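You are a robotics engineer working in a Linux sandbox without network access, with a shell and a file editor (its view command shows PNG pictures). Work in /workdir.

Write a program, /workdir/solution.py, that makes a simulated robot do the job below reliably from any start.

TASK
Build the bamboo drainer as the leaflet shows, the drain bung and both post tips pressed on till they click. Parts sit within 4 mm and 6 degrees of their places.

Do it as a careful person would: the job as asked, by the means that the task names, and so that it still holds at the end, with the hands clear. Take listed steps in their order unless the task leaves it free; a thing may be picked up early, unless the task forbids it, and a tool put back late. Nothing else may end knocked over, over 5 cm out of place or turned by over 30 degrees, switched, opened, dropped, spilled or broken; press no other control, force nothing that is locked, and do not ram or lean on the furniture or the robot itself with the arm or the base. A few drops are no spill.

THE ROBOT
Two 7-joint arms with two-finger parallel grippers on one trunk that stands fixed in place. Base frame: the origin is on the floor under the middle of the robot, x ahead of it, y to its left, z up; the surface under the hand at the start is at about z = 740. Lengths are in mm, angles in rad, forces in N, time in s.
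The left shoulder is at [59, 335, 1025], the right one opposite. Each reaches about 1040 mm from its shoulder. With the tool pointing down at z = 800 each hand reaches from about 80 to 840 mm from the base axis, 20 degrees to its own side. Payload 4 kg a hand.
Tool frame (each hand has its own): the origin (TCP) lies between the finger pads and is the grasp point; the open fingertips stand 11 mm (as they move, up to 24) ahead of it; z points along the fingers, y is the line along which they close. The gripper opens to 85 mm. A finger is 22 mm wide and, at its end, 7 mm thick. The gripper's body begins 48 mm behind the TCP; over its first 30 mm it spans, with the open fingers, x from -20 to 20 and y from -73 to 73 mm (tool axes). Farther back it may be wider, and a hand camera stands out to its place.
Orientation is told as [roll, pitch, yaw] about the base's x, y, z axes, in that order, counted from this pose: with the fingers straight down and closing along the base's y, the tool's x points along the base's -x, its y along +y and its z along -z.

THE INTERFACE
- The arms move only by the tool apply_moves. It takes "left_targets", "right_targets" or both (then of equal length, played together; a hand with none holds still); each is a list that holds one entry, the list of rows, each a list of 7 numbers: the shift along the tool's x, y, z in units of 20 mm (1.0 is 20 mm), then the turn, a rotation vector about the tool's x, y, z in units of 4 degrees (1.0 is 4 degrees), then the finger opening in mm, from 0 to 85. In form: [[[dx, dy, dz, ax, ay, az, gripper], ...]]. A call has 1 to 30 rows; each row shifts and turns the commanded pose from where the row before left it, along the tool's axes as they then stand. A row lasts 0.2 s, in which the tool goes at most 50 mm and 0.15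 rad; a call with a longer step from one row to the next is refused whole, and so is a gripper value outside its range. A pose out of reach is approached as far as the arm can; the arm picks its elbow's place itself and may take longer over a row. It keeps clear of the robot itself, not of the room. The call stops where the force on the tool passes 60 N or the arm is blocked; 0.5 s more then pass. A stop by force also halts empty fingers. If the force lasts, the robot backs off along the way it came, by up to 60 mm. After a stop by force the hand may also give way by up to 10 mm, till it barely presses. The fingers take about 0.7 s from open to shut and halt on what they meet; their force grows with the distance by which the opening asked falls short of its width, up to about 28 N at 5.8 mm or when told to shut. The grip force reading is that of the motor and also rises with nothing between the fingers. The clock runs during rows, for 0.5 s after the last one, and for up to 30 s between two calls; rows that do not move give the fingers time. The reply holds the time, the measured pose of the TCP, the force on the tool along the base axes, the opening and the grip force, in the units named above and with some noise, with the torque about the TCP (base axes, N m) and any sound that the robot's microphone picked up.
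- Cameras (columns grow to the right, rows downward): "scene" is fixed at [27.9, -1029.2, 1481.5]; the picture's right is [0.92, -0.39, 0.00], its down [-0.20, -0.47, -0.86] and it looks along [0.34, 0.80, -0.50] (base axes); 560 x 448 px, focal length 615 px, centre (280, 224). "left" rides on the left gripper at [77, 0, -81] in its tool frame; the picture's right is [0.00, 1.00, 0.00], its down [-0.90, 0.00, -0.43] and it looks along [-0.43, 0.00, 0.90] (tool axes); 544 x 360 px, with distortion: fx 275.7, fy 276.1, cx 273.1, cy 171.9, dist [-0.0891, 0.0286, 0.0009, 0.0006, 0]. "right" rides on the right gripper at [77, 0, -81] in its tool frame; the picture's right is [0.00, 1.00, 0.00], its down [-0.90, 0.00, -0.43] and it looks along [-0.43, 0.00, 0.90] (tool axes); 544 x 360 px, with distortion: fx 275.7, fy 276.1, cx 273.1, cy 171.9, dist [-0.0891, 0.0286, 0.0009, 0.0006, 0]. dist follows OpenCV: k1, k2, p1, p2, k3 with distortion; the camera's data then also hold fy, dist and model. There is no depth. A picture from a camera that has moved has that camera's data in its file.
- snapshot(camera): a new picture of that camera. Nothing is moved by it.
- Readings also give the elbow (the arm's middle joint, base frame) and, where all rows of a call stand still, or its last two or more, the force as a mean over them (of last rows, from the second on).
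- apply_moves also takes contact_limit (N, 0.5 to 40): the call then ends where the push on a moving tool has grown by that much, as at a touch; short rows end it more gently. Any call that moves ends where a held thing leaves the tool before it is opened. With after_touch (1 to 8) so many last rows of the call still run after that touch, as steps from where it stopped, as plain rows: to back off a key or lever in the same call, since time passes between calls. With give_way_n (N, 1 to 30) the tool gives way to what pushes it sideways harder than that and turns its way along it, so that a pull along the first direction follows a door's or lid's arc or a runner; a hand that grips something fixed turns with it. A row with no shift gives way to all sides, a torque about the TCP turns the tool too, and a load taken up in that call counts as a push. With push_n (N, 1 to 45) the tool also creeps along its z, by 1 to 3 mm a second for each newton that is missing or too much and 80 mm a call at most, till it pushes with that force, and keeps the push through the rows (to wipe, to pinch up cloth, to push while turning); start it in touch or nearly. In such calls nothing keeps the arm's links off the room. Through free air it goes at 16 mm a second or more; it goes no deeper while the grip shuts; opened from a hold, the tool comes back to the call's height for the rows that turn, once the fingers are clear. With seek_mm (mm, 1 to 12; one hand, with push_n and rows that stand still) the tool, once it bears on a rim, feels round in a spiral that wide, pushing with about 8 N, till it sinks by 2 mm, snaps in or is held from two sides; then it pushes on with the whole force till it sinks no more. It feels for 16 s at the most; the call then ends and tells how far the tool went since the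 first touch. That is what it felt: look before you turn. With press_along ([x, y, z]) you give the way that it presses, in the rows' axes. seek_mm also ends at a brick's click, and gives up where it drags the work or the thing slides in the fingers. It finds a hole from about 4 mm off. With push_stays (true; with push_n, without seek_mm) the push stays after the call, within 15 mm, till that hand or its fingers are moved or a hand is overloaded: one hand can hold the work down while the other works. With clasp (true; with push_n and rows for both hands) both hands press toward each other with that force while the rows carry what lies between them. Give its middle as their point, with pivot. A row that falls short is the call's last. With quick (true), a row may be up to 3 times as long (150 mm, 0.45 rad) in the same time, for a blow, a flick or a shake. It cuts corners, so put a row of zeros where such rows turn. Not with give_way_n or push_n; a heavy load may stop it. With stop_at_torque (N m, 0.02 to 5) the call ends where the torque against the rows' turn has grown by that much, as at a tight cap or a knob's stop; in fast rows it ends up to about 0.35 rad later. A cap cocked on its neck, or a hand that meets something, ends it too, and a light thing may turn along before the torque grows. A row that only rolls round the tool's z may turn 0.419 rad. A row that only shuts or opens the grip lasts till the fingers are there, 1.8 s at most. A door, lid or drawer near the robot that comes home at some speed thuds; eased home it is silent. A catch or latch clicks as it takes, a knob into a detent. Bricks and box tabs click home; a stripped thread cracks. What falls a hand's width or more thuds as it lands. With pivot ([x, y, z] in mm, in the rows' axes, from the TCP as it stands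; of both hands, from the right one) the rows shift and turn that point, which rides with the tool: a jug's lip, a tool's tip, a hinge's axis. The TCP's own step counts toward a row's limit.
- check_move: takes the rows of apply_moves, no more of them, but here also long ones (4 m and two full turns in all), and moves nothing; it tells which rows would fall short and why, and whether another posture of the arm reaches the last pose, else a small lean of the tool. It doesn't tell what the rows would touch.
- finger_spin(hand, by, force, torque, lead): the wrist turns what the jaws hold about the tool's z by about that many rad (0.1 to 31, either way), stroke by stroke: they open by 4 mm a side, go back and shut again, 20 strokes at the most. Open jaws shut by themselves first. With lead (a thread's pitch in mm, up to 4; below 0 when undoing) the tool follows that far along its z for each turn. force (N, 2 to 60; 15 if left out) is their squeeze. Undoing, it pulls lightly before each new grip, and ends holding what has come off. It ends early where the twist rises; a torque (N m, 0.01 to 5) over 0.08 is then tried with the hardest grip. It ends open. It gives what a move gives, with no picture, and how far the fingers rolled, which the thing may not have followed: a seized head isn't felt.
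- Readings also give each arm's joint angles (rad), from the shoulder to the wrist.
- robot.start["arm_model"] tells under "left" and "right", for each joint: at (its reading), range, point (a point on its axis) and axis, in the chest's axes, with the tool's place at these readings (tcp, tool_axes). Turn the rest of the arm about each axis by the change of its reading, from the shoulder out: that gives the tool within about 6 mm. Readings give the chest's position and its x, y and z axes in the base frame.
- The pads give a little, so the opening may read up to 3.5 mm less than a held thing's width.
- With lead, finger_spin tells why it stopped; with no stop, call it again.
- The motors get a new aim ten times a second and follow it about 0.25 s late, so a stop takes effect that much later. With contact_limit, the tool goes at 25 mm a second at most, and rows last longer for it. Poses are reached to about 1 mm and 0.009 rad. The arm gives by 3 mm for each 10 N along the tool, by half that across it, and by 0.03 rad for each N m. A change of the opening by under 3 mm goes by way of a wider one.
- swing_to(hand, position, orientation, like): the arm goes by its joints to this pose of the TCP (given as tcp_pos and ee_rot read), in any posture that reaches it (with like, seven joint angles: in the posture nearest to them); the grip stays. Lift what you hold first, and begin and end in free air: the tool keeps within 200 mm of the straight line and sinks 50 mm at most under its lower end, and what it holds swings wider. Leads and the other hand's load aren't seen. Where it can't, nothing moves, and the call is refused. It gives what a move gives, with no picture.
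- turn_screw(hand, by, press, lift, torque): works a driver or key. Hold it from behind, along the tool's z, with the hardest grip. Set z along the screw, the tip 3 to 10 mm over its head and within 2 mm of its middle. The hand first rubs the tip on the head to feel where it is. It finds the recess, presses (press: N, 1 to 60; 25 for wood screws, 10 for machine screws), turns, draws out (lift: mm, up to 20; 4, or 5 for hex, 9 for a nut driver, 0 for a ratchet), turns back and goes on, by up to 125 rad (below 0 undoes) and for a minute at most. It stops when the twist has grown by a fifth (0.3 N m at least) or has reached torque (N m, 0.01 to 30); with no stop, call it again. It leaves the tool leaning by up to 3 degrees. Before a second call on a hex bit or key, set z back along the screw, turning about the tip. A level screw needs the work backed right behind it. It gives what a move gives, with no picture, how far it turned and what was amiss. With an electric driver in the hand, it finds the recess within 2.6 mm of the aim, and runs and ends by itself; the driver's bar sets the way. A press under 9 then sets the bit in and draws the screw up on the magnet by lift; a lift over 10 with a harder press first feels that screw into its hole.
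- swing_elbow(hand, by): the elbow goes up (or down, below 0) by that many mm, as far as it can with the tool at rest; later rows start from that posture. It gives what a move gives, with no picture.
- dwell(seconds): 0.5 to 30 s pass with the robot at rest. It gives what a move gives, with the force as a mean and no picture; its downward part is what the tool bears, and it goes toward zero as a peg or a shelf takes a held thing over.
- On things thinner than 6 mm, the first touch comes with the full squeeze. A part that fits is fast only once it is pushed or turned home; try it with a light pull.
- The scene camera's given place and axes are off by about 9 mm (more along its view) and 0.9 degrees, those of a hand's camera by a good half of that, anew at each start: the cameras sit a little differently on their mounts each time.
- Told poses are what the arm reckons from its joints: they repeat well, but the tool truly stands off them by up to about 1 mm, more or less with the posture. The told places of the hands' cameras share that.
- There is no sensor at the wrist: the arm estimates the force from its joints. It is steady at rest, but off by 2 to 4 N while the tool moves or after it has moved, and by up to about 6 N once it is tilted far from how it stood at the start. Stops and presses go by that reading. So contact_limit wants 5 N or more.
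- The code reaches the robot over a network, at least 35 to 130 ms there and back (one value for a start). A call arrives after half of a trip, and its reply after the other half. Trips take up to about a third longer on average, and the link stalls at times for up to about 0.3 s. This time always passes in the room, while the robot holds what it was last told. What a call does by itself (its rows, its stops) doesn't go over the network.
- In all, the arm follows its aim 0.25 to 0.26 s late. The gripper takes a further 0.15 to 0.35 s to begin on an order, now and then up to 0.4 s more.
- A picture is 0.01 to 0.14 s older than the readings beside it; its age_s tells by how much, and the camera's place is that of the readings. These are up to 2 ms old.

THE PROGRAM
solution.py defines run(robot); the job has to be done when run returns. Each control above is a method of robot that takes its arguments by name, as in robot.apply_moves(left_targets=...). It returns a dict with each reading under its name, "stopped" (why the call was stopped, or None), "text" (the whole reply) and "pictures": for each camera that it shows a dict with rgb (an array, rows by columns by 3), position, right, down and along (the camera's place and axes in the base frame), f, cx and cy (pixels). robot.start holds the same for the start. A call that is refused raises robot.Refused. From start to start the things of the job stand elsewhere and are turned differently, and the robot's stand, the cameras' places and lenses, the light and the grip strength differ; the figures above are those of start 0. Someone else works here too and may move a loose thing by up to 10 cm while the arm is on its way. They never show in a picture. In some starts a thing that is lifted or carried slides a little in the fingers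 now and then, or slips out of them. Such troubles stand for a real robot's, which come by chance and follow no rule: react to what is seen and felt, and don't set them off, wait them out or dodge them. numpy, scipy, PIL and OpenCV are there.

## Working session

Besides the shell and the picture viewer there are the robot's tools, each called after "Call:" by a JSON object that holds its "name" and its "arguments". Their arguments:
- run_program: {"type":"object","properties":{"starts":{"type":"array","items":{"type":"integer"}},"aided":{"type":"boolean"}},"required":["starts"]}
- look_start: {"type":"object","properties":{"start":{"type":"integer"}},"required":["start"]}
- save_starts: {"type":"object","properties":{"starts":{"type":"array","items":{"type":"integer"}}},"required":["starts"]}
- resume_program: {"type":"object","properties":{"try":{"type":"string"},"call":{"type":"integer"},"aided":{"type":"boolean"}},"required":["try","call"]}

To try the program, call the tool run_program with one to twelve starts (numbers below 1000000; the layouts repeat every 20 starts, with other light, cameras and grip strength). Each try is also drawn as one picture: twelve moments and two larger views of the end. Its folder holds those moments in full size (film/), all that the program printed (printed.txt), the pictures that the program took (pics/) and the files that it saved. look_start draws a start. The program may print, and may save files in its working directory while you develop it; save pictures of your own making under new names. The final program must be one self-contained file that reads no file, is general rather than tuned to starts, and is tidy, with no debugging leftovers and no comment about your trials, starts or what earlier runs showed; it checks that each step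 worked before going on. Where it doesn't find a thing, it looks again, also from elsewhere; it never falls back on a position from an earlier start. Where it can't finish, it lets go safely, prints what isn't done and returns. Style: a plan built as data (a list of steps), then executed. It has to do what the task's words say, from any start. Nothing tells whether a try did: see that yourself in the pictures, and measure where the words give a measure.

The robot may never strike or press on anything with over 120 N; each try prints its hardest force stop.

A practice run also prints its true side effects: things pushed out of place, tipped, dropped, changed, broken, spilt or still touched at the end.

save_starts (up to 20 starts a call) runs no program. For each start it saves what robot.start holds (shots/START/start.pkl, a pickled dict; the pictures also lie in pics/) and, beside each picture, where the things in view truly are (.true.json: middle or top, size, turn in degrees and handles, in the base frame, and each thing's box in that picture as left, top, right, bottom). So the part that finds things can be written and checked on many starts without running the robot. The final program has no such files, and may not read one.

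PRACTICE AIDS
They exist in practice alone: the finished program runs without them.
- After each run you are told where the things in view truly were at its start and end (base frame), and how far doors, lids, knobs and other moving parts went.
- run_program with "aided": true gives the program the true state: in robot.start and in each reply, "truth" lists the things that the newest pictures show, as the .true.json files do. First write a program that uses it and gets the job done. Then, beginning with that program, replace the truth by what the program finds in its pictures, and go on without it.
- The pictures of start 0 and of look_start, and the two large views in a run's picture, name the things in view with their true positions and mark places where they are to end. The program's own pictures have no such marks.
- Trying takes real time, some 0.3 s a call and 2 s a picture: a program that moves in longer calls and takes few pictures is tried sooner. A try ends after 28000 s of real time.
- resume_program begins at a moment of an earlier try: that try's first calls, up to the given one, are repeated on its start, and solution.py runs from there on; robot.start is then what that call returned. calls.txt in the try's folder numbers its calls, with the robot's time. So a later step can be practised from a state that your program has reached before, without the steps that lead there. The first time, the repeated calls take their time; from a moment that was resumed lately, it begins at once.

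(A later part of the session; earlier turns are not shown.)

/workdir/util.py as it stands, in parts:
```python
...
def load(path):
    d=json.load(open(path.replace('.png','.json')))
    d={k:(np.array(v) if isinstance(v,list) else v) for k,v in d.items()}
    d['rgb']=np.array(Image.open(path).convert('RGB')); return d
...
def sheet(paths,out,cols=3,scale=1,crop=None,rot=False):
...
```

View /workdir/tmp/a.png

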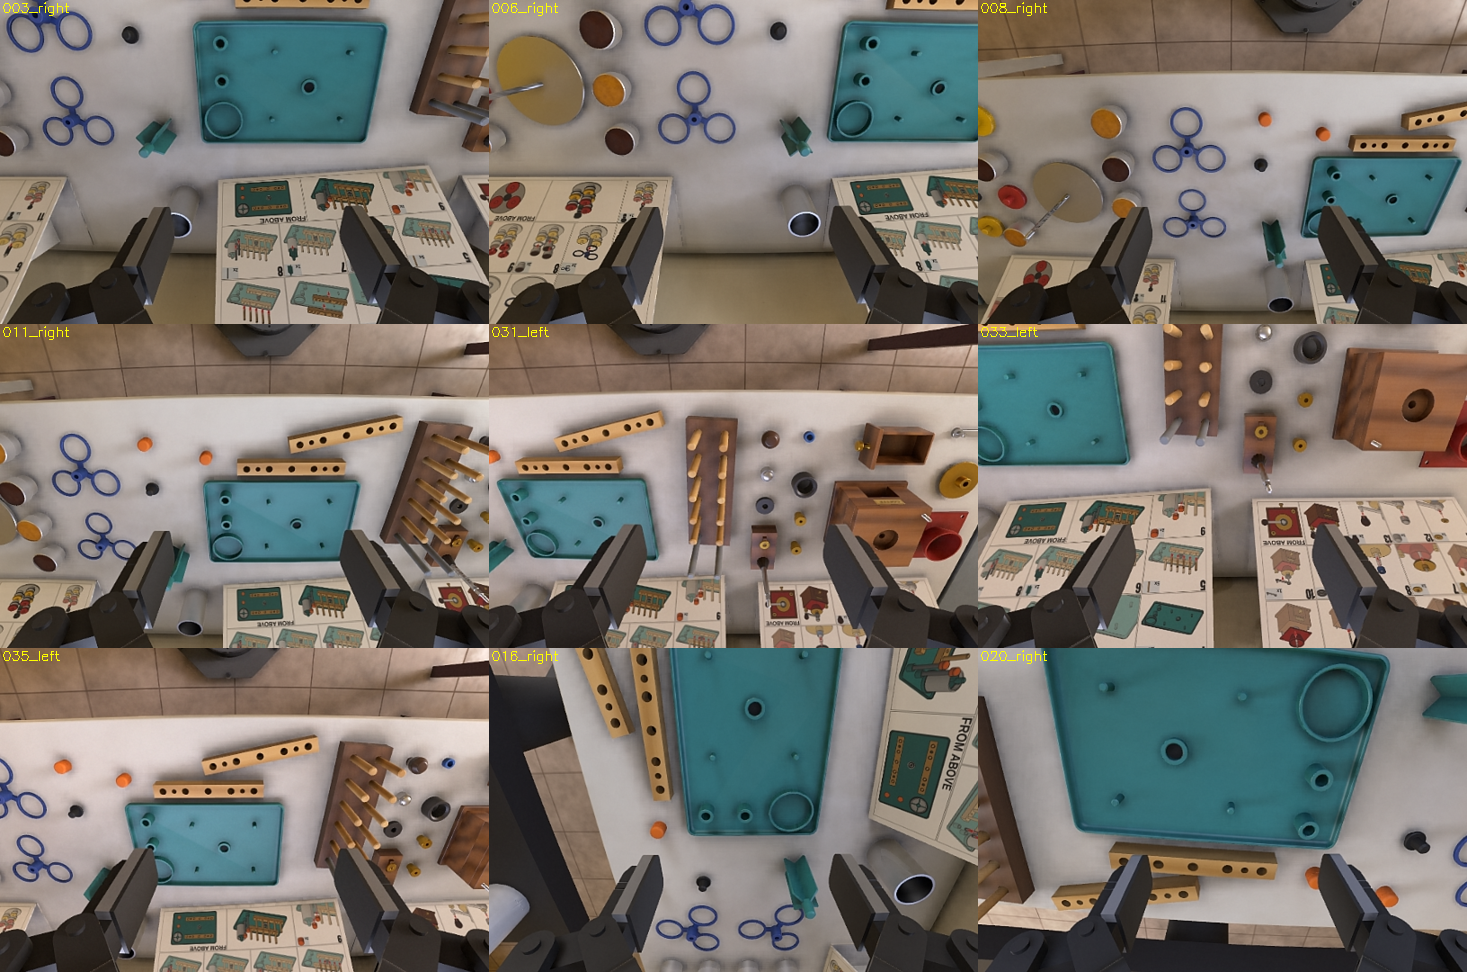

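```bash
cd /workdir
mkdir -p src; cat > src/a_geom.py <<'EOF'
"""Builds the bamboo drainer as its leaflet shows.

The hand cameras find the parts by fitting their shapes to the edges in the pictures. Each part is
then picked, measured in the fingers, set into its place by touch, and checked.
Lengths are in mm, angles in rad, forces in N.
"""
from dataclasses import dataclass, field
from itertools import product

import cv2
import numpy as np
from scipy.optimize import least_squares
from scipy.spatial.transform import Rotation

DEG = np.pi / 180
X, Y, Z = np.eye(3)
TABLE = 740.0


# ---------------------------------------------------------------- geometry

def turn(vector):
    return Rotation.from_rotvec(vector).as_matrix()


def unit(v):
    return v / np.maximum(np.linalg.norm(v, axis=-1, keepdims=True), 1e-9)


def wrap(angle, period=2 * np.pi):
    return (angle + period / 2) % period - period / 2


def flat(v):
    """The length of a vector as seen from above."""
    return float(np.hypot(v[0], v[1]))


class Pose:
    def __init__(self, p=(0, 0, 0), R=np.eye(3)):
        self.p, self.R = np.array(p, float), R

    def __matmul__(self, other):
        return Pose(self(other.p), self.R @ other.R)

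    def __call__(self, points):
        return np.asarray(points, float) @ self.R.T + self.p

    def inverse(self):
        return Pose(-self.R.T @ self.p, self.R.T)

    def shifted(self, by):
        return Pose(self.p + by, self.R)

    @property
    def yaw(self):
        return np.arctan2(self.R[1, 0], self.R[0, 0])

    @property
    def tilt(self):
        return np.arccos(np.clip(self.R[2, 2], -1, 1))


def level(x, y, z, yaw=0.0):
    return Pose((x, y, z), turn(yaw * Z))


def circle(r, z, x=0.0, y=0.0, n=40):
    a = np.linspace(0, 2 * np.pi, n, endpoint=False)
    return np.stack([x + r * np.cos(a), y + r * np.sin(a), np.full(n, float(z))], 1)


def lathe(*profile, x=0.0, y=0.0):
    return np.concatenate([circle(r, z, x, y) for r, z in profile])


def box(xs, ys, zs):
    return np.array(list(product(xs, ys, zs)), float)
EOF
cat > src/b_kit.py <<'EOF'


# ---------------------------------------------------------------- the kit

DRAIN = (-35.0, 0.0)
RING = (108.0, 58.0)
SOCKETS = [(108.0, -10.0), (108.0, -66.0)]
RAIL_SEATS = [(-35.0, 55.0), (-35.0, -55.0)]
STUD_HOLES = [-60.0, 60.0]
PEG_HOLES = [80.0, 40.0, 0.0, -40.0, -80.0]
FLOOR = 5.0
RACK_PEGS = [(x, y) for x in (-105, -63, -21, 21, 63) for y in (-22, 22)]
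RACK_POSTS = [(105, -22), (105, 22)]


def vane(axis):
    across = np.cross(Z, axis)
    return np.array([s * r * axis + t * across + z * Z
                     for r, z in ((25.5, 0), (25.5, 80), (7, 88)) for s in (-1, 1) for t in (-1.5, 1.5)])


# A shape is a list of (tone, convex pieces), with its foot at z = 0. The first entry is the part's
# body; the others are marks on it. The tone tells the inside of the outline from the outside.
SHAPES = {
    "base": [
        ("teal", [np.concatenate([lathe((12, 0), (12, 12), x=x, y=y) for x in (-138, 138) for y in (-88, 88)])]),
        ("dark", [circle(6.4, 27, *at) for at in SOCKETS] + [circle(8.5, 12, *DRAIN), circle(30, 17, *RING)]),
        ("light", [circle(10.5, 27, *at) for at in SOCKETS] + [circle(12.5, 12, *DRAIN), circle(33, 17, *RING)]),
        ("any", [lathe((4, FLOOR), (4, 20), x=x + along, y=y) for x, y in RAIL_SEATS for along in STUD_HOLES])],
    "rail": [
        ("wood", [box((-97, 97), (-12, 12), (0, 22))]),
        ("dark", [circle(6.2, 22, x) for x in PEG_HOLES] + [circle(4.4, 22, x) for x in STUD_HOLES])],
    "peg": [("wood", [lathe((5, 0), (6, 1), (6, 89), (5, 90))])],
    "post": [("any", [lathe((5, 0), (6, 1), (6, 124), (5, 125))])],
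    "tip": [("orange", [lathe((11, 0), (11, 18), (9, 20))])],
    "bung": [("dark", [lathe((8, 0), (8, 7)), lathe((13, 7), (13, 11)), lathe((7, 11), (7, 26))])],
    "cup": [("any", [lathe((29.3, 0), (29.3, 88))]), ("dark", [circle(26.3, 88)]), ("any", [circle(29.3, 88)])],
    "divider": [("teal", [vane(X), vane(Y), lathe((7.5, 84), (7.5, 108))])],
    "rack": [("dark", [box((-130, 130), (-42, 42), (0, 25))])],
}
EOF
cat > src/c_view.py <<'EOF'


# ---------------------------------------------------------------- the gripper's shape

def reach_of_fingers(opening):
    """How far the fingertips stand ahead of the TCP."""
    return np.sqrt(57.15 ** 2 - (opening / 2 - 5.2) ** 2) - 33.0


def finger_pieces(opening):
    """The two fingers as convex pieces in the tool frame."""
    w, tip = opening / 2, reach_of_fingers(opening)
    outlines = [(11, [(w, tip), (w + 7, tip), (w + 7, tip - 38), (w, tip - 38)]),
                (8, [(w + 7, tip - 6), (w + 13, tip - 10), (w + 15, tip - 38), (w + 7, tip - 38)]),
                (19.5, [(w + 2, tip - 38), (w + 15, tip - 38), (w + 15, -48), (2, -48)]),
                (14, [(w + 15, tip - 42), (w + 31, tip - 44), (65 + w / 5, -65), (w + 15, -65)])]
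    return [np.array([(x, side * y, z) for x in (-half, half) for y, z in outline])
            for half, outline in outlines for side in (-1, 1)]


# ---------------------------------------------------------------- pictures

TONES = ["teal", "wood", "orange", "dark", "light", "any"]


def sample(image, uv):
    """The image's values at these (column, row) places."""
    spots = uv.reshape(-1, uv.shape[-2], 2).astype(np.float32)
    values = cv2.remap(image, spots, None, cv2.INTER_LINEAR, borderMode=cv2.BORDER_REPLICATE)
    return values.reshape(uv.shape[:-1] + image.shape[2:])


def colour_cast(rgb):
    """The colour that the grey table has in this picture."""
    pixels = rgb[:rgb.shape[0] * 3 // 5].reshape(-1, 3).astype(float)
    top = pixels.max(1)
    grey = pixels[(np.ptp(pixels, axis=1) < 0.25 * top) & (top > 0.55 * np.percentile(top, 90)) & (top < 253)]
    return np.median(grey / grey.mean(1, keepdims=True), axis=0) if len(grey) > 500 else np.ones(3)


class View:
    """A hand camera's picture, with the pose of the tool that took it."""

    def __init__(self, picture, tool, opening, mount, cast):
        self.tool, self.opening = tool, opening
        self.focal = np.array([picture["f"], picture.get("fy", picture["f"])])
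        self.centre = np.array([picture["cx"], picture["cy"]])
        self.dist = np.array(picture.get("dist", np.zeros(5)), float)
        self.rgb = cv2.GaussianBlur((picture["rgb"] / cast).astype(np.float32), (0, 0), 0.6)
        self.size = np.array(self.rgb.shape[1::-1])
        r, g, b = np.moveaxis(self.rgb, 2, 0)
        top = self.rgb.max(2) + 8
        light = np.log((self.rgb.mean(2) + 8) / np.percentile(top, 90)) / 0.2
        tones = [np.clip((np.minimum(g, b) - r - np.maximum(b - 1.3 * g, 0)) / top / 0.22 - 0.2, 0, 1),
                 np.clip((np.minimum(r, g) - b) / top / 0.16 - 0.5, 0, 1),
                 np.clip((r - g) / top / 0.15 - 1.9, 0, 1) * np.clip((g - b) / top / 0.1 - 0.3, 0, 1),
                 -light]
        self.tones = np.stack(tones, 2).astype(np.float32)
        self.remount(mount)

    def remount(self, mount):
        self.camera = self.tool @ mount
        self.fingers = self.cover([self.tool(piece) for piece in finger_pieces(self.opening)], 2)

    def tone(self, name):
        return self.tones[..., TONES.index(name)]

    def slopes(self, points, camera=None):
        local = (camera or self.camera).inverse()(points)
        return local[..., :2] / np.maximum(local[..., 2:], 10)

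    def project(self, points, camera=None):
        x, y = np.moveaxis(np.clip(self.slopes(points, camera), -3, 3), -1, 0)
        k1, k2, p1, p2, k3 = self.dist
        r2 = np.minimum(x * x + y * y, 2.2)
        radial = 1 + r2 * (k1 + r2 * (k2 + r2 * k3))
        bent = [x * radial + 2 * p1 * x * y + p2 * (r2 + 2 * x * x),
                y * radial + p1 * (r2 + 2 * y * y) + 2 * p2 * x * y]
        return np.stack(bent, -1) * self.focal + self.centre

    def on_plane(self, uv, z):
        """Where the sight lines of these pixels meet the level plane at this height."""
        slopes = ((np.asarray(uv, float) - self.centre) / self.focal).reshape(-1, 1, 2)
        slopes = cv2.undistortPoints(slopes, np.eye(3), self.dist)[:, 0]
        rays = np.c_[slopes, np.ones(len(slopes))] @ self.camera.R.T
        return self.camera.p + rays * (z - self.camera.p[2]) / np.minimum(rays[:, 2:], -0.05)

    def cover(self, pieces, margin=0):
        """The mask of the pixels that these convex pieces cover."""
        mask = np.zeros(self.rgb.shape[:2], np.uint8)
        for piece in pieces:
            cv2.fillConvexPoly(mask, cv2.convexHull(np.round(self.project(piece)).astype(np.int32)), 1)
        return cv2.dilate(mask, np.ones((2 * margin + 1, 2 * margin + 1), np.uint8))

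    def shows(self, uv, hidden=None):
        """Which of these pixels lie in the picture and are not hidden."""
        inside = ((uv > 3) & (uv < self.size - 4)).all(-1)
        return inside & (sample(self.fingers if hidden is None else self.fingers | hidden, uv) == 0)

    def evidence(self, uv, normals, tones):
        """How much it looks, from 0 to 1, as if outlines of these tones ran through these pixels."""
        inner, outer = uv - 1.5 * normals, uv + 1.5 * normals
        step = sample(self.tones, inner) - sample(self.tones, outer)
        a, b = sample(self.rgb, inner), sample(self.rgb, outer)
        change = np.linalg.norm((a - b) / (a + b + 30), axis=-1, keepdims=True) / 0.12
        steps = np.concatenate([step[..., :3] * 2, step[..., 3:], -step[..., 3:], change], -1)
        chosen = np.broadcast_to(tones, uv.shape[:-1])[..., None]
        return np.clip(np.take_along_axis(steps, chosen, -1)[..., 0], 0, 1)


# ---------------------------------------------------------------- fitting shapes to pictures

def outline(view, shape, pose, hidden=None, spacing=2.5):
    """The visible outline of a shape: its points (own frame), their outward normals (picture) and tones."""
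    found = []
    for tone, pieces in shape:
        flats = [(view.slopes(pose(piece)) * view.focal).astype(np.float32) for piece in pieces]
        hulls = [cv2.convexHull(f, returnPoints=False)[:, 0] for f in flats]
        hulls = [np.append(hull, hull[0]) for hull in hulls]
        for i, piece in enumerate(pieces):
            corners, rim = piece[hulls[i]], flats[i][hulls[i]]
            run = np.r_[0, np.cumsum(np.linalg.norm(np.diff(rim, axis=0), axis=1))]
            at = np.linspace(0, run[-1], int(np.clip(run[-1] / spacing, 12, 240)), endpoint=False)
            behind, points, ahead = (np.stack([np.interp((at + d) % run[-1], run, c) for c in corners.T], 1)
                                     for d in (-0.5, 0, 0.5))
            along = unit(view.project(pose(ahead)) - view.project(pose(behind)))
            keep = view.shows(view.project(pose(points)), hidden)
            spots = view.slopes(pose(points)) * view.focal
            for j in set(range(len(pieces))) - {i}:
                other = flats[j][hulls[j]]
                if (other.min(0) < rim.max(0)).all() and (other.max(0) > rim.min(0)).all():
                    outward = unit(np.diff(other, axis=0))[:, ::-1] * (1, -1)
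                    keep &= ((spots[:, None] - other[:-1]) * outward).sum(2).max(1) > 0.7
            found.append((points[keep], along[keep, ::-1] * (1, -1), np.full(keep.sum(), TONES.index(tone))))
    return [np.concatenate(column) for column in zip(*found)]


def nearest_edges(view, uv, normals, tones, width):
    """For each outline pixel: how far along its normal the fitting edge lies, and how clear that is."""
    steps = np.arange(-width - 0.25, width + 0.3, 0.25)
    spots = uv + steps[:, None, None] * normals
    slope = np.linalg.norm(sample(view.rgb, spots + 0.7 * normals) - sample(view.rgb, spots - 0.7 * normals), axis=2)
    slope = cv2.GaussianBlur(slope, (1, 7), 1.5, borderType=cv2.BORDER_REPLICATE)
    before, here, after = slope[:-2], slope[1:-1], slope[2:]
    clear = view.evidence(spots[1:-1], normals, tones) * ((here >= before) & (here > after))
    best = (clear * np.sqrt(here) / (1 + (steps[1:-1, None] / width) ** 2)).argmax(0), np.arange(len(uv))
    peak = 0.125 * (after[best] - before[best]) / np.maximum(2 * here[best] - before[best] - after[best], 1e-3)
    return steps[1:-1][best[0]] + np.clip(peak, -0.125, 0.125), clear[best]


class Match:
    """A shape's outline, tied to the edges near it in one picture."""

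    def __init__(self, view, shape, pose, width, hidden=None):
        self.view = view
        self.points, self.normals, self.tones = outline(view, shape, pose, hidden)
        self.edges, self.clear = np.zeros((0, 2)), np.zeros(0)
        if len(self.points):
            uv = view.project(pose(self.points))
            off, self.clear = nearest_edges(view, uv, self.normals, self.tones, width)
            self.edges = uv + off[:, None] * self.normals

    def misses(self, pose, camera=None):
        return ((self.view.project(pose(self.points), camera) - self.edges) * self.normals).sum(1)

    def hits(self, pose):
        return (np.abs(self.misses(pose)) < 1.0) * np.minimum(2 * self.clear, 1)


def nudged(pose, change, frame):
    """The pose, shifted along and turned about the axes of a frame."""
    return frame @ Pose(change[:3], turn(change[3:])) @ frame.inverse() @ pose


def refine(views, shape, pose, play, frame=None, hidden=None, widths=(3.0, 2.0, 1.5)):
    """Fits a pose to the nearby edges; gives it with the share of the outline that lies on an edge.

    play tells how far it may well shift along, and turn about, the axes of the frame."""
    frame = frame or Pose(pose.p)
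    play = np.array(play, float)
    spread = np.diag(play)[:, play > 0]
    hidden = hidden or [None] * len(views)
    x, fitted = np.zeros(spread.shape[1]), pose
    for width in widths:
        matches = [Match(view, shape, fitted, width, mask) for view, mask in zip(views, hidden)]
        if sum(len(match.points) for match in matches) < 8:
            return pose, 0.0

        def residuals(x):
            moved = nudged(pose, spread @ x, frame)
            return np.concatenate([match.misses(moved) * match.clear for match in matches] + [0.5 * x])

        x = least_squares(residuals, x, loss="cauchy", f_scale=width / 4, x_scale="jac", max_nfev=15).x
        fitted = nudged(pose, spread @ x, frame)
    return fitted, float(np.concatenate([match.hits(fitted) for match in matches]).mean())


def best_of(views, shape, pose, candidates, hidden=None):
    """Of candidate poses near a pose, the one whose outline has the most evidence, and that evidence."""
    turns, places = np.array([c.R for c in candidates]), np.array([c.p for c in candidates])
    total, count = np.zeros(len(candidates)), 0
    for view, mask in zip(views, hidden or [None] * len(views)):
        points, normals, tones = outline(view, shape, pose, mask, 5.0)
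        if len(points):
            uv = view.project(np.einsum("cij,pj->cpi", turns, points) + places[:, None])
            total += (view.evidence(uv, normals, tones) * view.shows(uv, mask)).sum(1)
            count += len(points)
    return candidates[total.argmax()], total.max() / max(count, 8)


def around(pose, radius, step, yaws=(0.0,)):
    """A grid of poses, shifted and turned in the level plane."""
    line = np.arange(-radius, radius + step / 2, step)
    return [Pose(pose.p + (x, y, 0), R) for R in [turn(yaw * Z) @ pose.R for yaw in yaws]
            for x, y in product(line, line) if np.hypot(x, y) <= radius + step / 2]
EOF
cat > off.py <<'EOF'
"""offline helpers: exec src, rebuild views from a run"""
import glob as _g, pickle, json, time
from util import sheet
def dbg(*a):
    with np.printoptions(precision=2, suppress=True, linewidth=200): print(*[round(float(x),2) if isinstance(x,(float,np.floating)) else x for x in a])
for _f in sorted(_g.glob('/workdir/src/*.py')): exec(compile(open(_f).read(),_f,'exec'))
from PIL import Image
np.set_printoptions(suppress=True,linewidth=200,precision=2)
_R0=np.diag([-1.,1,-1])
M0=Pose((77,0,-81.6),np.array([[0,1,0],[-.90245,0,-.4308],[-.4308,0,.90245]]).T)
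def tool_of(d,h): return Pose(d[h+'_tcp_pos'],Rotation.from_euler('xyz',d[h+'_ee_rot']).as_matrix()@_R0)
def run_views(run,hand,mount=None,only=None):
    log=pickle.load(open(f'runs/{run}/calls.pkl','rb')); files=sorted(_g.glob(f'runs/{run}/pics/*_{hand}.png'),key=lambda f:int(f.split('/')[-1].split('_')[0])); out=[];k=0;cast=None
    for i,(n,kw,d) in enumerate(log):
        if 't' in d and hand+'_tcp_pos' in d: last=d
        if hand in d['pictures']:
            f=files[k];k+=1
            if only is not None and i not in only and cast is not None: continue
            p=dict(d['pictures'][hand]);p['rgb']=np.array(Image.open(f).convert('RGB'))
            if cast is None: cast=colour_cast(p['rgb'])
            if only is not None and i not in only: continue
            v=View(p,tool_of(last,hand),last[hand+'_opening'],mount or M0,cast);v.pic=p;v.call=i;v.file=f;out.append(v)
    return out
def truth(s):
    seen={}
    for cam in ['scene','right','left']:
        for t in json.load(open(f'shots/{s%20}/pics/000_{cam}.true.json'))['things']: seen[(t['name'],tuple(t['centre']))]=t
    out={}
    for t in seen.values(): out.setdefault(t['name'].split()[-1],[]).append(level(*t['centre'][:2],t['foot_top_z'][0],t['yaw']*DEG))
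    return out
def draw(v,items,k=3,crop=None,fingers=False):
    im=cv2.resize(v.pic['rgb'],None,fx=k,fy=k,interpolation=cv2.INTER_CUBIC);allp=[]
    for shape,pose in items:
        m=Match(v,SHAPES[shape] if isinstance(shape,str) else shape,pose,1.5)
        if not len(m.points): continue
        uv=v.project(pose(m.points));allp.append(uv)
        for q,h in zip(uv,m.hits(pose)): cv2.circle(im,tuple(np.round((q+.5)*k-.5).astype(int).tolist()),1 if k>1 else 0,(0,255,0) if h>.5 else (255,0,255),-1)
    if fingers: cv2.drawContours(im,cv2.findContours(cv2.resize(v.fingers,None,fx=k,fy=k,interpolation=0),1,2)[0],-1,(255,255,0),1)
    if crop and allp:
        a=np.concatenate(allp);c=((a.min(0)+a.max(0))/2*k); im=cv2.getRectSubPix(im,(crop,crop),tuple(c.tolist()))
    return im
EOF
cat > t_cal.py <<'EOF'
from off import *
def calib(views,things,mount):
    for width in (5,3,2,1.5):
        ms=[(j,Match(v,SHAPES[k],p,width)) for v in views for j,(k,p) in enumerate(things)]
        def unpack(x): return mount@Pose(x[:3],turn(x[3:6]/100)),[(k,level(p.p[0]+d[0],p.p[1]+d[1],p.p[2]+x[6],p.yaw+d[2]/100)) for (k,p),d in zip(things,x[7:].reshape(-1,3))]
        def res(x):
            m,th=unpack(x); return np.concatenate([mm.misses(th[j][1],mm.view.tool@m)*mm.clear for j,mm in ms]+[[(th[0][1].p[2]-TABLE)*1]])
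        r=least_squares(res,np.zeros(7+3*len(things)),loss='cauchy',f_scale=width/4,max_nfev=12); mount,things=unpack(r.x)
        for v in views: v.remount(mount)
    return mount,things,np.median(abs(r.fun[r.fun!=0]))
if __name__=='__main__':
  out={}
  for s in (1,4,5,11,12,16,17):
    for h in ('right','left'):
      for mode in (1,2,0):
        t0=time.time();vs=run_views(f'008_start{s}',h)[1:];T=truth(s)
        if mode:
            for v in vs:
                p=v.pic;t=Pose(p['position'],Rotation.from_matrix(np.stack([p['right'],p['down'],p['along']],1)).as_matrix())@M0.inverse()
                v.tool=t if mode==1 else Pose(v.tool.p,t.R); v.remount(M0)
        m,th,e=calib(vs,[('base',T['base'][0])]+[('rail',p) for p in T['rail']],M0)
        dev=np.array([refine([v],SHAPES['base'],th[0][1],(5,5,5,0,0,.1))[0].p-th[0][1].p for v in vs[-6:]])
        print(s,h,mode,m.p,Rotation.from_matrix(M0.R.T@m.R).as_rotvec()*100,th[0][1].p,round(e,3),'dev',dev.std(0),round(time.time()-t0,1))
      out[s,h]=(m.p,m.R,[(k,p.p,p.R) for k,p in th])
  pickle.dump(out,open('tmp/cal.pkl','wb'))
  sheet([draw(v,th,2,fingers=True) for v in (vs[-3],vs[-1])],'tmp/a.png',2)
EOF
python3 t_cal.py | grep -E "^(1|5|11|17) "
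```

```text
1 right 1 [ 71.69  -2.28 -79.13] [-0.41 -0.44 -0.21] [527.1  -47.85 739.92] 0.252 dev [0.25 0.29 0.63] 2.1
1 right 2 [ 71.66  -2.03 -79.68] [-0.43 -0.51 -0.24] [526.25 -47.88 740.01] 0.26 dev [0.32 0.21 0.67] 2.0
1 right 0 [ 71.67  -2.07 -79.74] [-0.38 -0.43 -0.52] [526.28 -47.79 740.16] 0.265 dev [0.34 0.2  0.65] 2.0
1 left 1 [ 77.86  -1.62 -79.83] [ 1.98  0.73 -0.02] [525.79 -47.96 740.01] 0.292 dev [0.44 0.37 0.53] 2.4
1 left 2 [ 71.35  -0.67 -79.23] [2.26 0.41 0.6 ] [526.91 -48.44 739.91] 0.247 dev [2.57 1.77 0.58] 2.3
1 left 0 [  75.95   -0.75 -152.22] [2.03 0.38 0.06] [527.43 -48.16 813.07] 0.262 dev [1.79 1.29 0.66] 2.2
5 right 1 [ 82.62  -5.02 -85.3 ] [-0.32 -0.53  0.5 ] [552.6  -18.18 739.86] 0.264 dev [0.34 0.19 0.57] 2.2
5 right 2 [ 82.51  -5.22 -85.89] [-0.33 -0.51  0.54] [551.97 -17.6  739.98] 0.246 dev [0.43 0.13 0.71] 2.2
5 right 0 [ 82.62  -5.06 -97.65] [-0.34 -0.59  0.7 ] [552.2  -17.72 751.49] 0.245 dev [0.42 0.24 0.77] 2.3
5 left 1 [ 82.28  -2.22 -80.44] [-0.65  0.46 -0.43] [546.1  -18.87 739.96] 0.233 dev [0.15 0.07 0.21] 1.9
5 left 2 [ 74.46   0.37 -80.04] [-0.68  0.47 -0.46] [554.67 -16.79 739.98] 0.234 dev [0.2  0.07 0.24] 1.9
5 left 0 [ 65.13  19.02 -80.03] [-0.42  0.54 -0.11] [563.14   2.36 740.  ] 0.228 dev [0.17 0.12 0.24] 2.0
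11 right 1 [ 70.37   2.6  -74.22] [-1.26 -0.47  0.03] [481.41  88.1  740.1 ] 0.34 dev [0.21 0.25 0.6 ] 2.3
11 right 2 [ 69.89   3.06 -74.69] [-1.17 -0.58  0.03] [481.09  87.07 740.02] 0.336 dev [0.25 0.29 0.61] 2.4
11 right 0 [ 70.11   3.43 -74.58] [-1.19 -0.65 -0.02] [481.01  87.16 740.12] 0.357 dev [0.31 0.23 0.6 ] 2.4
11 left 1 [ 69.8   -5.26 -72.37] [-0.21  0.01  0.15] [480.23  86.63 739.97] 0.312 dev [0.21 0.09 0.49] 1.9
11 left 2 [ 69.42  -5.06 -72.17] [-0.17  0.03  0.11] [480.78  87.57 739.93] 0.31 dev [0.22 0.11 0.51] 2.0
11 left 0 [ 69.44  -4.23 -72.18] [-0.16  0.09 -0.03] [480.48  88.52 740.02] 0.305 dev [0.18 0.13 0.47] 1.9
17 right 1 [ 69.87   3.63 -66.7 ] [ 0.14  0.18 -0.04] [527.36   7.36 740.  ] 0.314 dev [0.23 0.25 0.45] 2.4
17 right 2 [ 69.45   3.75 -66.94] [ 0.25  0.21 -0.06] [528.11   7.25 739.98] 0.273 dev [0.26 0.28 0.48] 2.2
17 right 0 [ 69.44   3.53 -67.22] [ 0.31  0.31 -0.34] [528.31   6.87 740.04] 0.262 dev [0.24 0.28 0.5 ] 2.3
17 left 1 [ 79.63   0.23 -89.99] [0.63 0.44 0.27] [528.83   7.16 739.99] 0.354 dev [0.12 0.3  0.76] 2.1
17 left 2 [ 80.04   0.71 -89.59] [0.47 0.39 0.25] [528.37   7.18 740.06] 0.347 dev [0.15 0.24 0.82] 2.1
17 left 0 [  79.21    0.4  -147.38] [ 0.82  0.56 -0.17] [528.71   7.07 797.42] 0.349 dev [0.25 0.33 0.92] 2.1
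```

View /workdir/tmp/a.png

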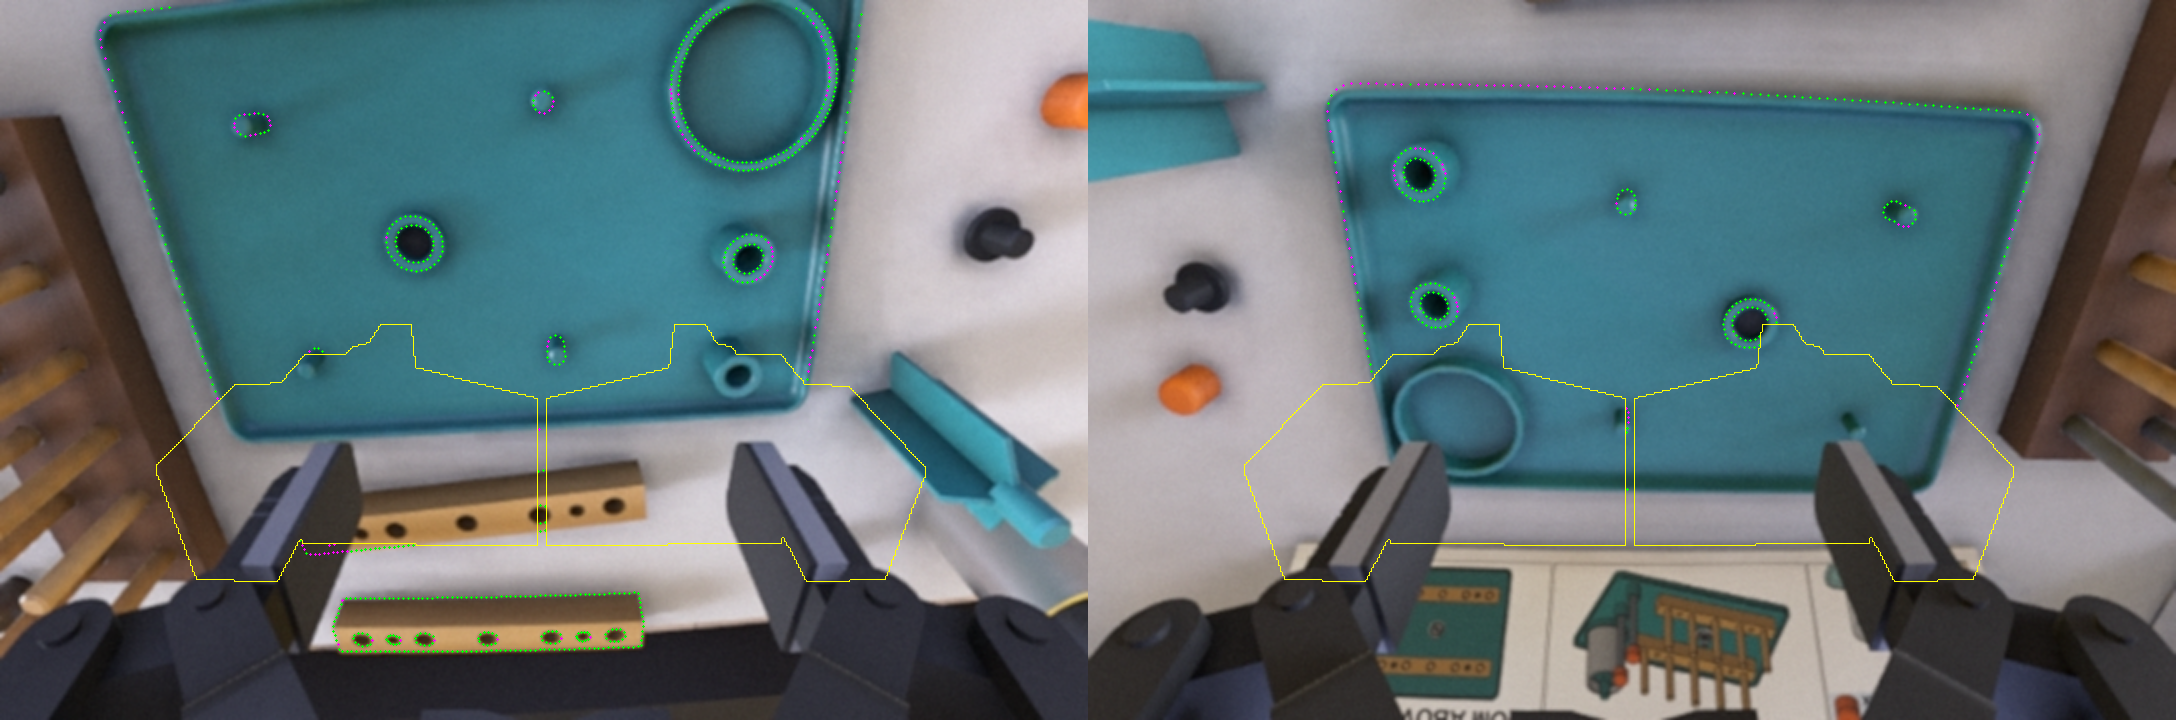

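```bash
cd /workdir
cat > t_dims.py <<'EOF'
from off import *
import sys
def calib(views,things,mount):
    for width in (6,4,2,1.5):
        ms=[(j,Match(v,SHAPES[k],p,width)) for v in views for j,(k,p) in enumerate(things)]
        def unpack(x): return mount@Pose(x[:3],turn(x[3:6]/100)),[(k,level(p.p[0]+d[0],p.p[1]+d[1],p.p[2],p.yaw+d[2]/100)) for (k,p),d in zip(things,x[6:].reshape(-1,3))]
        def res(x):
            m,th=unpack(x); return np.concatenate([mm.misses(th[j][1],mm.view.tool@m)*mm.clear for j,mm in ms])
        r=least_squares(res,np.zeros(6+3*len(things)),loss='cauchy',f_scale=width/4,max_nfev=12); mount,things=unpack(r.x)
        for v in views: v.remount(mount)
    return mount,things,np.median(abs(r.fun[r.fun!=0]))
def dims(kind,g,i,obs,free='xyrlh',width=2):
    tone,pieces=SHAPES[kind][g];P=pieces[i];c=(P.min(0)+P.max(0))/2;e=np.ptp(P,axis=0)/2
    ms=[(Match(v,[(tone,[P])],p,width),p) for v,p in obs]
    def res(x):
        d=dict.fromkeys('xyrabhl',0.);d.update(zip(free,x));out=[]
        for m,p in ms:
            q=m.points-c; w=(q[:,2]/e[2]+1)/2 if e[2] else 1
            Q=m.points+np.stack([d['x']+q[:,0]/e[0]*(d['r']+d['a']),d['y']+q[:,1]/e[1]*(d['r']+d['b']),0*q[:,0]+w*d['h']+(1-w)*d['l']],1)
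            out.append(((m.view.project(p(Q))-m.edges)*m.normals).sum(1)*m.clear)
        return np.concatenate(out+[x*.05])
    r=least_squares(res,np.zeros(len(free)),loss='cauchy',f_scale=.4);d=dict(zip(free,r.x))
    base=dict(x=c[0],y=c[1],r=e[0],a=e[0],b=e[1],l=c[2]-e[2],h=c[2]+e[2])
    print(kind,tone,i,' '.join(f'{k}={base[k]+v:.2f}' for k,v in d.items()),'n',len(r.fun),'res %.2f'%np.median(abs(r.fun[r.fun!=0])))
def sets():
    S=[]
    for s in (1,4,5,11,12,15,16,17):
        for h in ('right','left'):
            vs=run_views(f'008_start{s}',h)[1:];T=truth(s)
            if abs(wrap(vs[-3].tool.yaw))>.3: continue
            m,th,e=calib(vs,[('base',T['base'][0])]+[('rail',p) for p in T['rail']],M0);S.append((s,h,vs,m,th))
    return S
if __name__=='__main__':
    S=sets()
    ob=[(v,th[0][1]) for s,h,vs,m,th in S for v in vs[-6:]]
    dims('base',0,0,ob,'xyablh')
    for g in (1,2):
        for i in range(4): dims('base',g,i,ob,'xyrh')
    for i in range(4): dims('base',3,i,ob)
    ob=[(v,p) for s,h,vs,m,th in S for v in vs[-6:] for k,p in th[1:]]
    dims('rail',0,0,ob,'xyablh')
    for i in (0,1,5): dims('rail',1,i,ob,'xyrh')
    SHAPES['pad']=[('any',[box((11,11.01),(s*42.6,s*49.6),(10.2-38,10.2)) for s in (-1,1)]+[box((-11,11),(s*42.6,s*49.6),(10.2-38,10.2)) for s in (-1,1)])]
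    ims=[]
    for s,h,vs,m,th in S[::2][:6]:
        v=vs[-2]; f=v.fingers.copy(); v.fingers[:]=0
        im=draw(v,[([('any',[p]) for p in SHAPES['pad'][0][1]],v.tool)],3)
        cv2.drawContours(im,cv2.findContours(cv2.resize(f,None,fx=3,fy=3,interpolation=0),1,2)[0],-1,(255,255,0),1); ims.append(im[580:1080,100:700])
    sheet(ims,'tmp/a.png',3,scale=.8)
EOF
python3 t_dims.py
```

```text
base teal 0 x=0.73 y=0.50 a=149.94 b=99.83 l=4.57 h=12.59 n 12101 res 0.45
base dark 0 x=108.18 y=-10.25 r=6.22 h=26.67 n 1060 res 0.19
base dark 1 x=108.68 y=-66.24 r=6.22 h=26.65 n 1071 res 0.19
base dark 2 x=-34.95 y=0.51 r=8.39 h=11.29 n 1417 res 0.20
base dark 3 x=107.55 y=57.77 r=29.69 h=16.50 n 4679 res 0.20
base light 0 x=108.11 y=-10.24 r=10.90 h=26.99 n 1749 res 0.19
base light 1 x=108.54 y=-66.26 r=10.94 h=26.97 n 1773 res 0.21
base light 2 x=-34.99 y=0.47 r=12.75 h=11.63 n 2097 res 0.18
base light 3 x=107.68 y=57.79 r=33.05 h=17.15 n 5058 res 0.20
base any 0 x=-95.15 y=54.94 r=3.64 l=5.16 h=20.62 n 850 res 0.30
base any 1 x=24.79 y=55.53 r=3.66 l=5.78 h=19.69 n 921 res 0.33
base any 2 x=-94.57 y=-55.16 r=3.71 l=4.66 h=20.22 n 820 res 0.28
base any 3 x=25.43 y=-54.40 r=3.68 l=4.02 h=17.96 n 913 res 0.43
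rail wood 0 x=-0.00 y=0.03 a=97.08 b=12.00 l=0.00 h=22.09 n 11980 res 0.13
rail dark 0 x=80.06 y=-0.04 r=5.89 h=22.10 n 1128 res 0.18
rail dark 1 x=40.02 y=-0.02 r=5.91 h=22.13 n 1190 res 0.18
rail dark 5 x=-60.11 y=0.03 r=4.10 h=22.03 n 684 res 0.19
```

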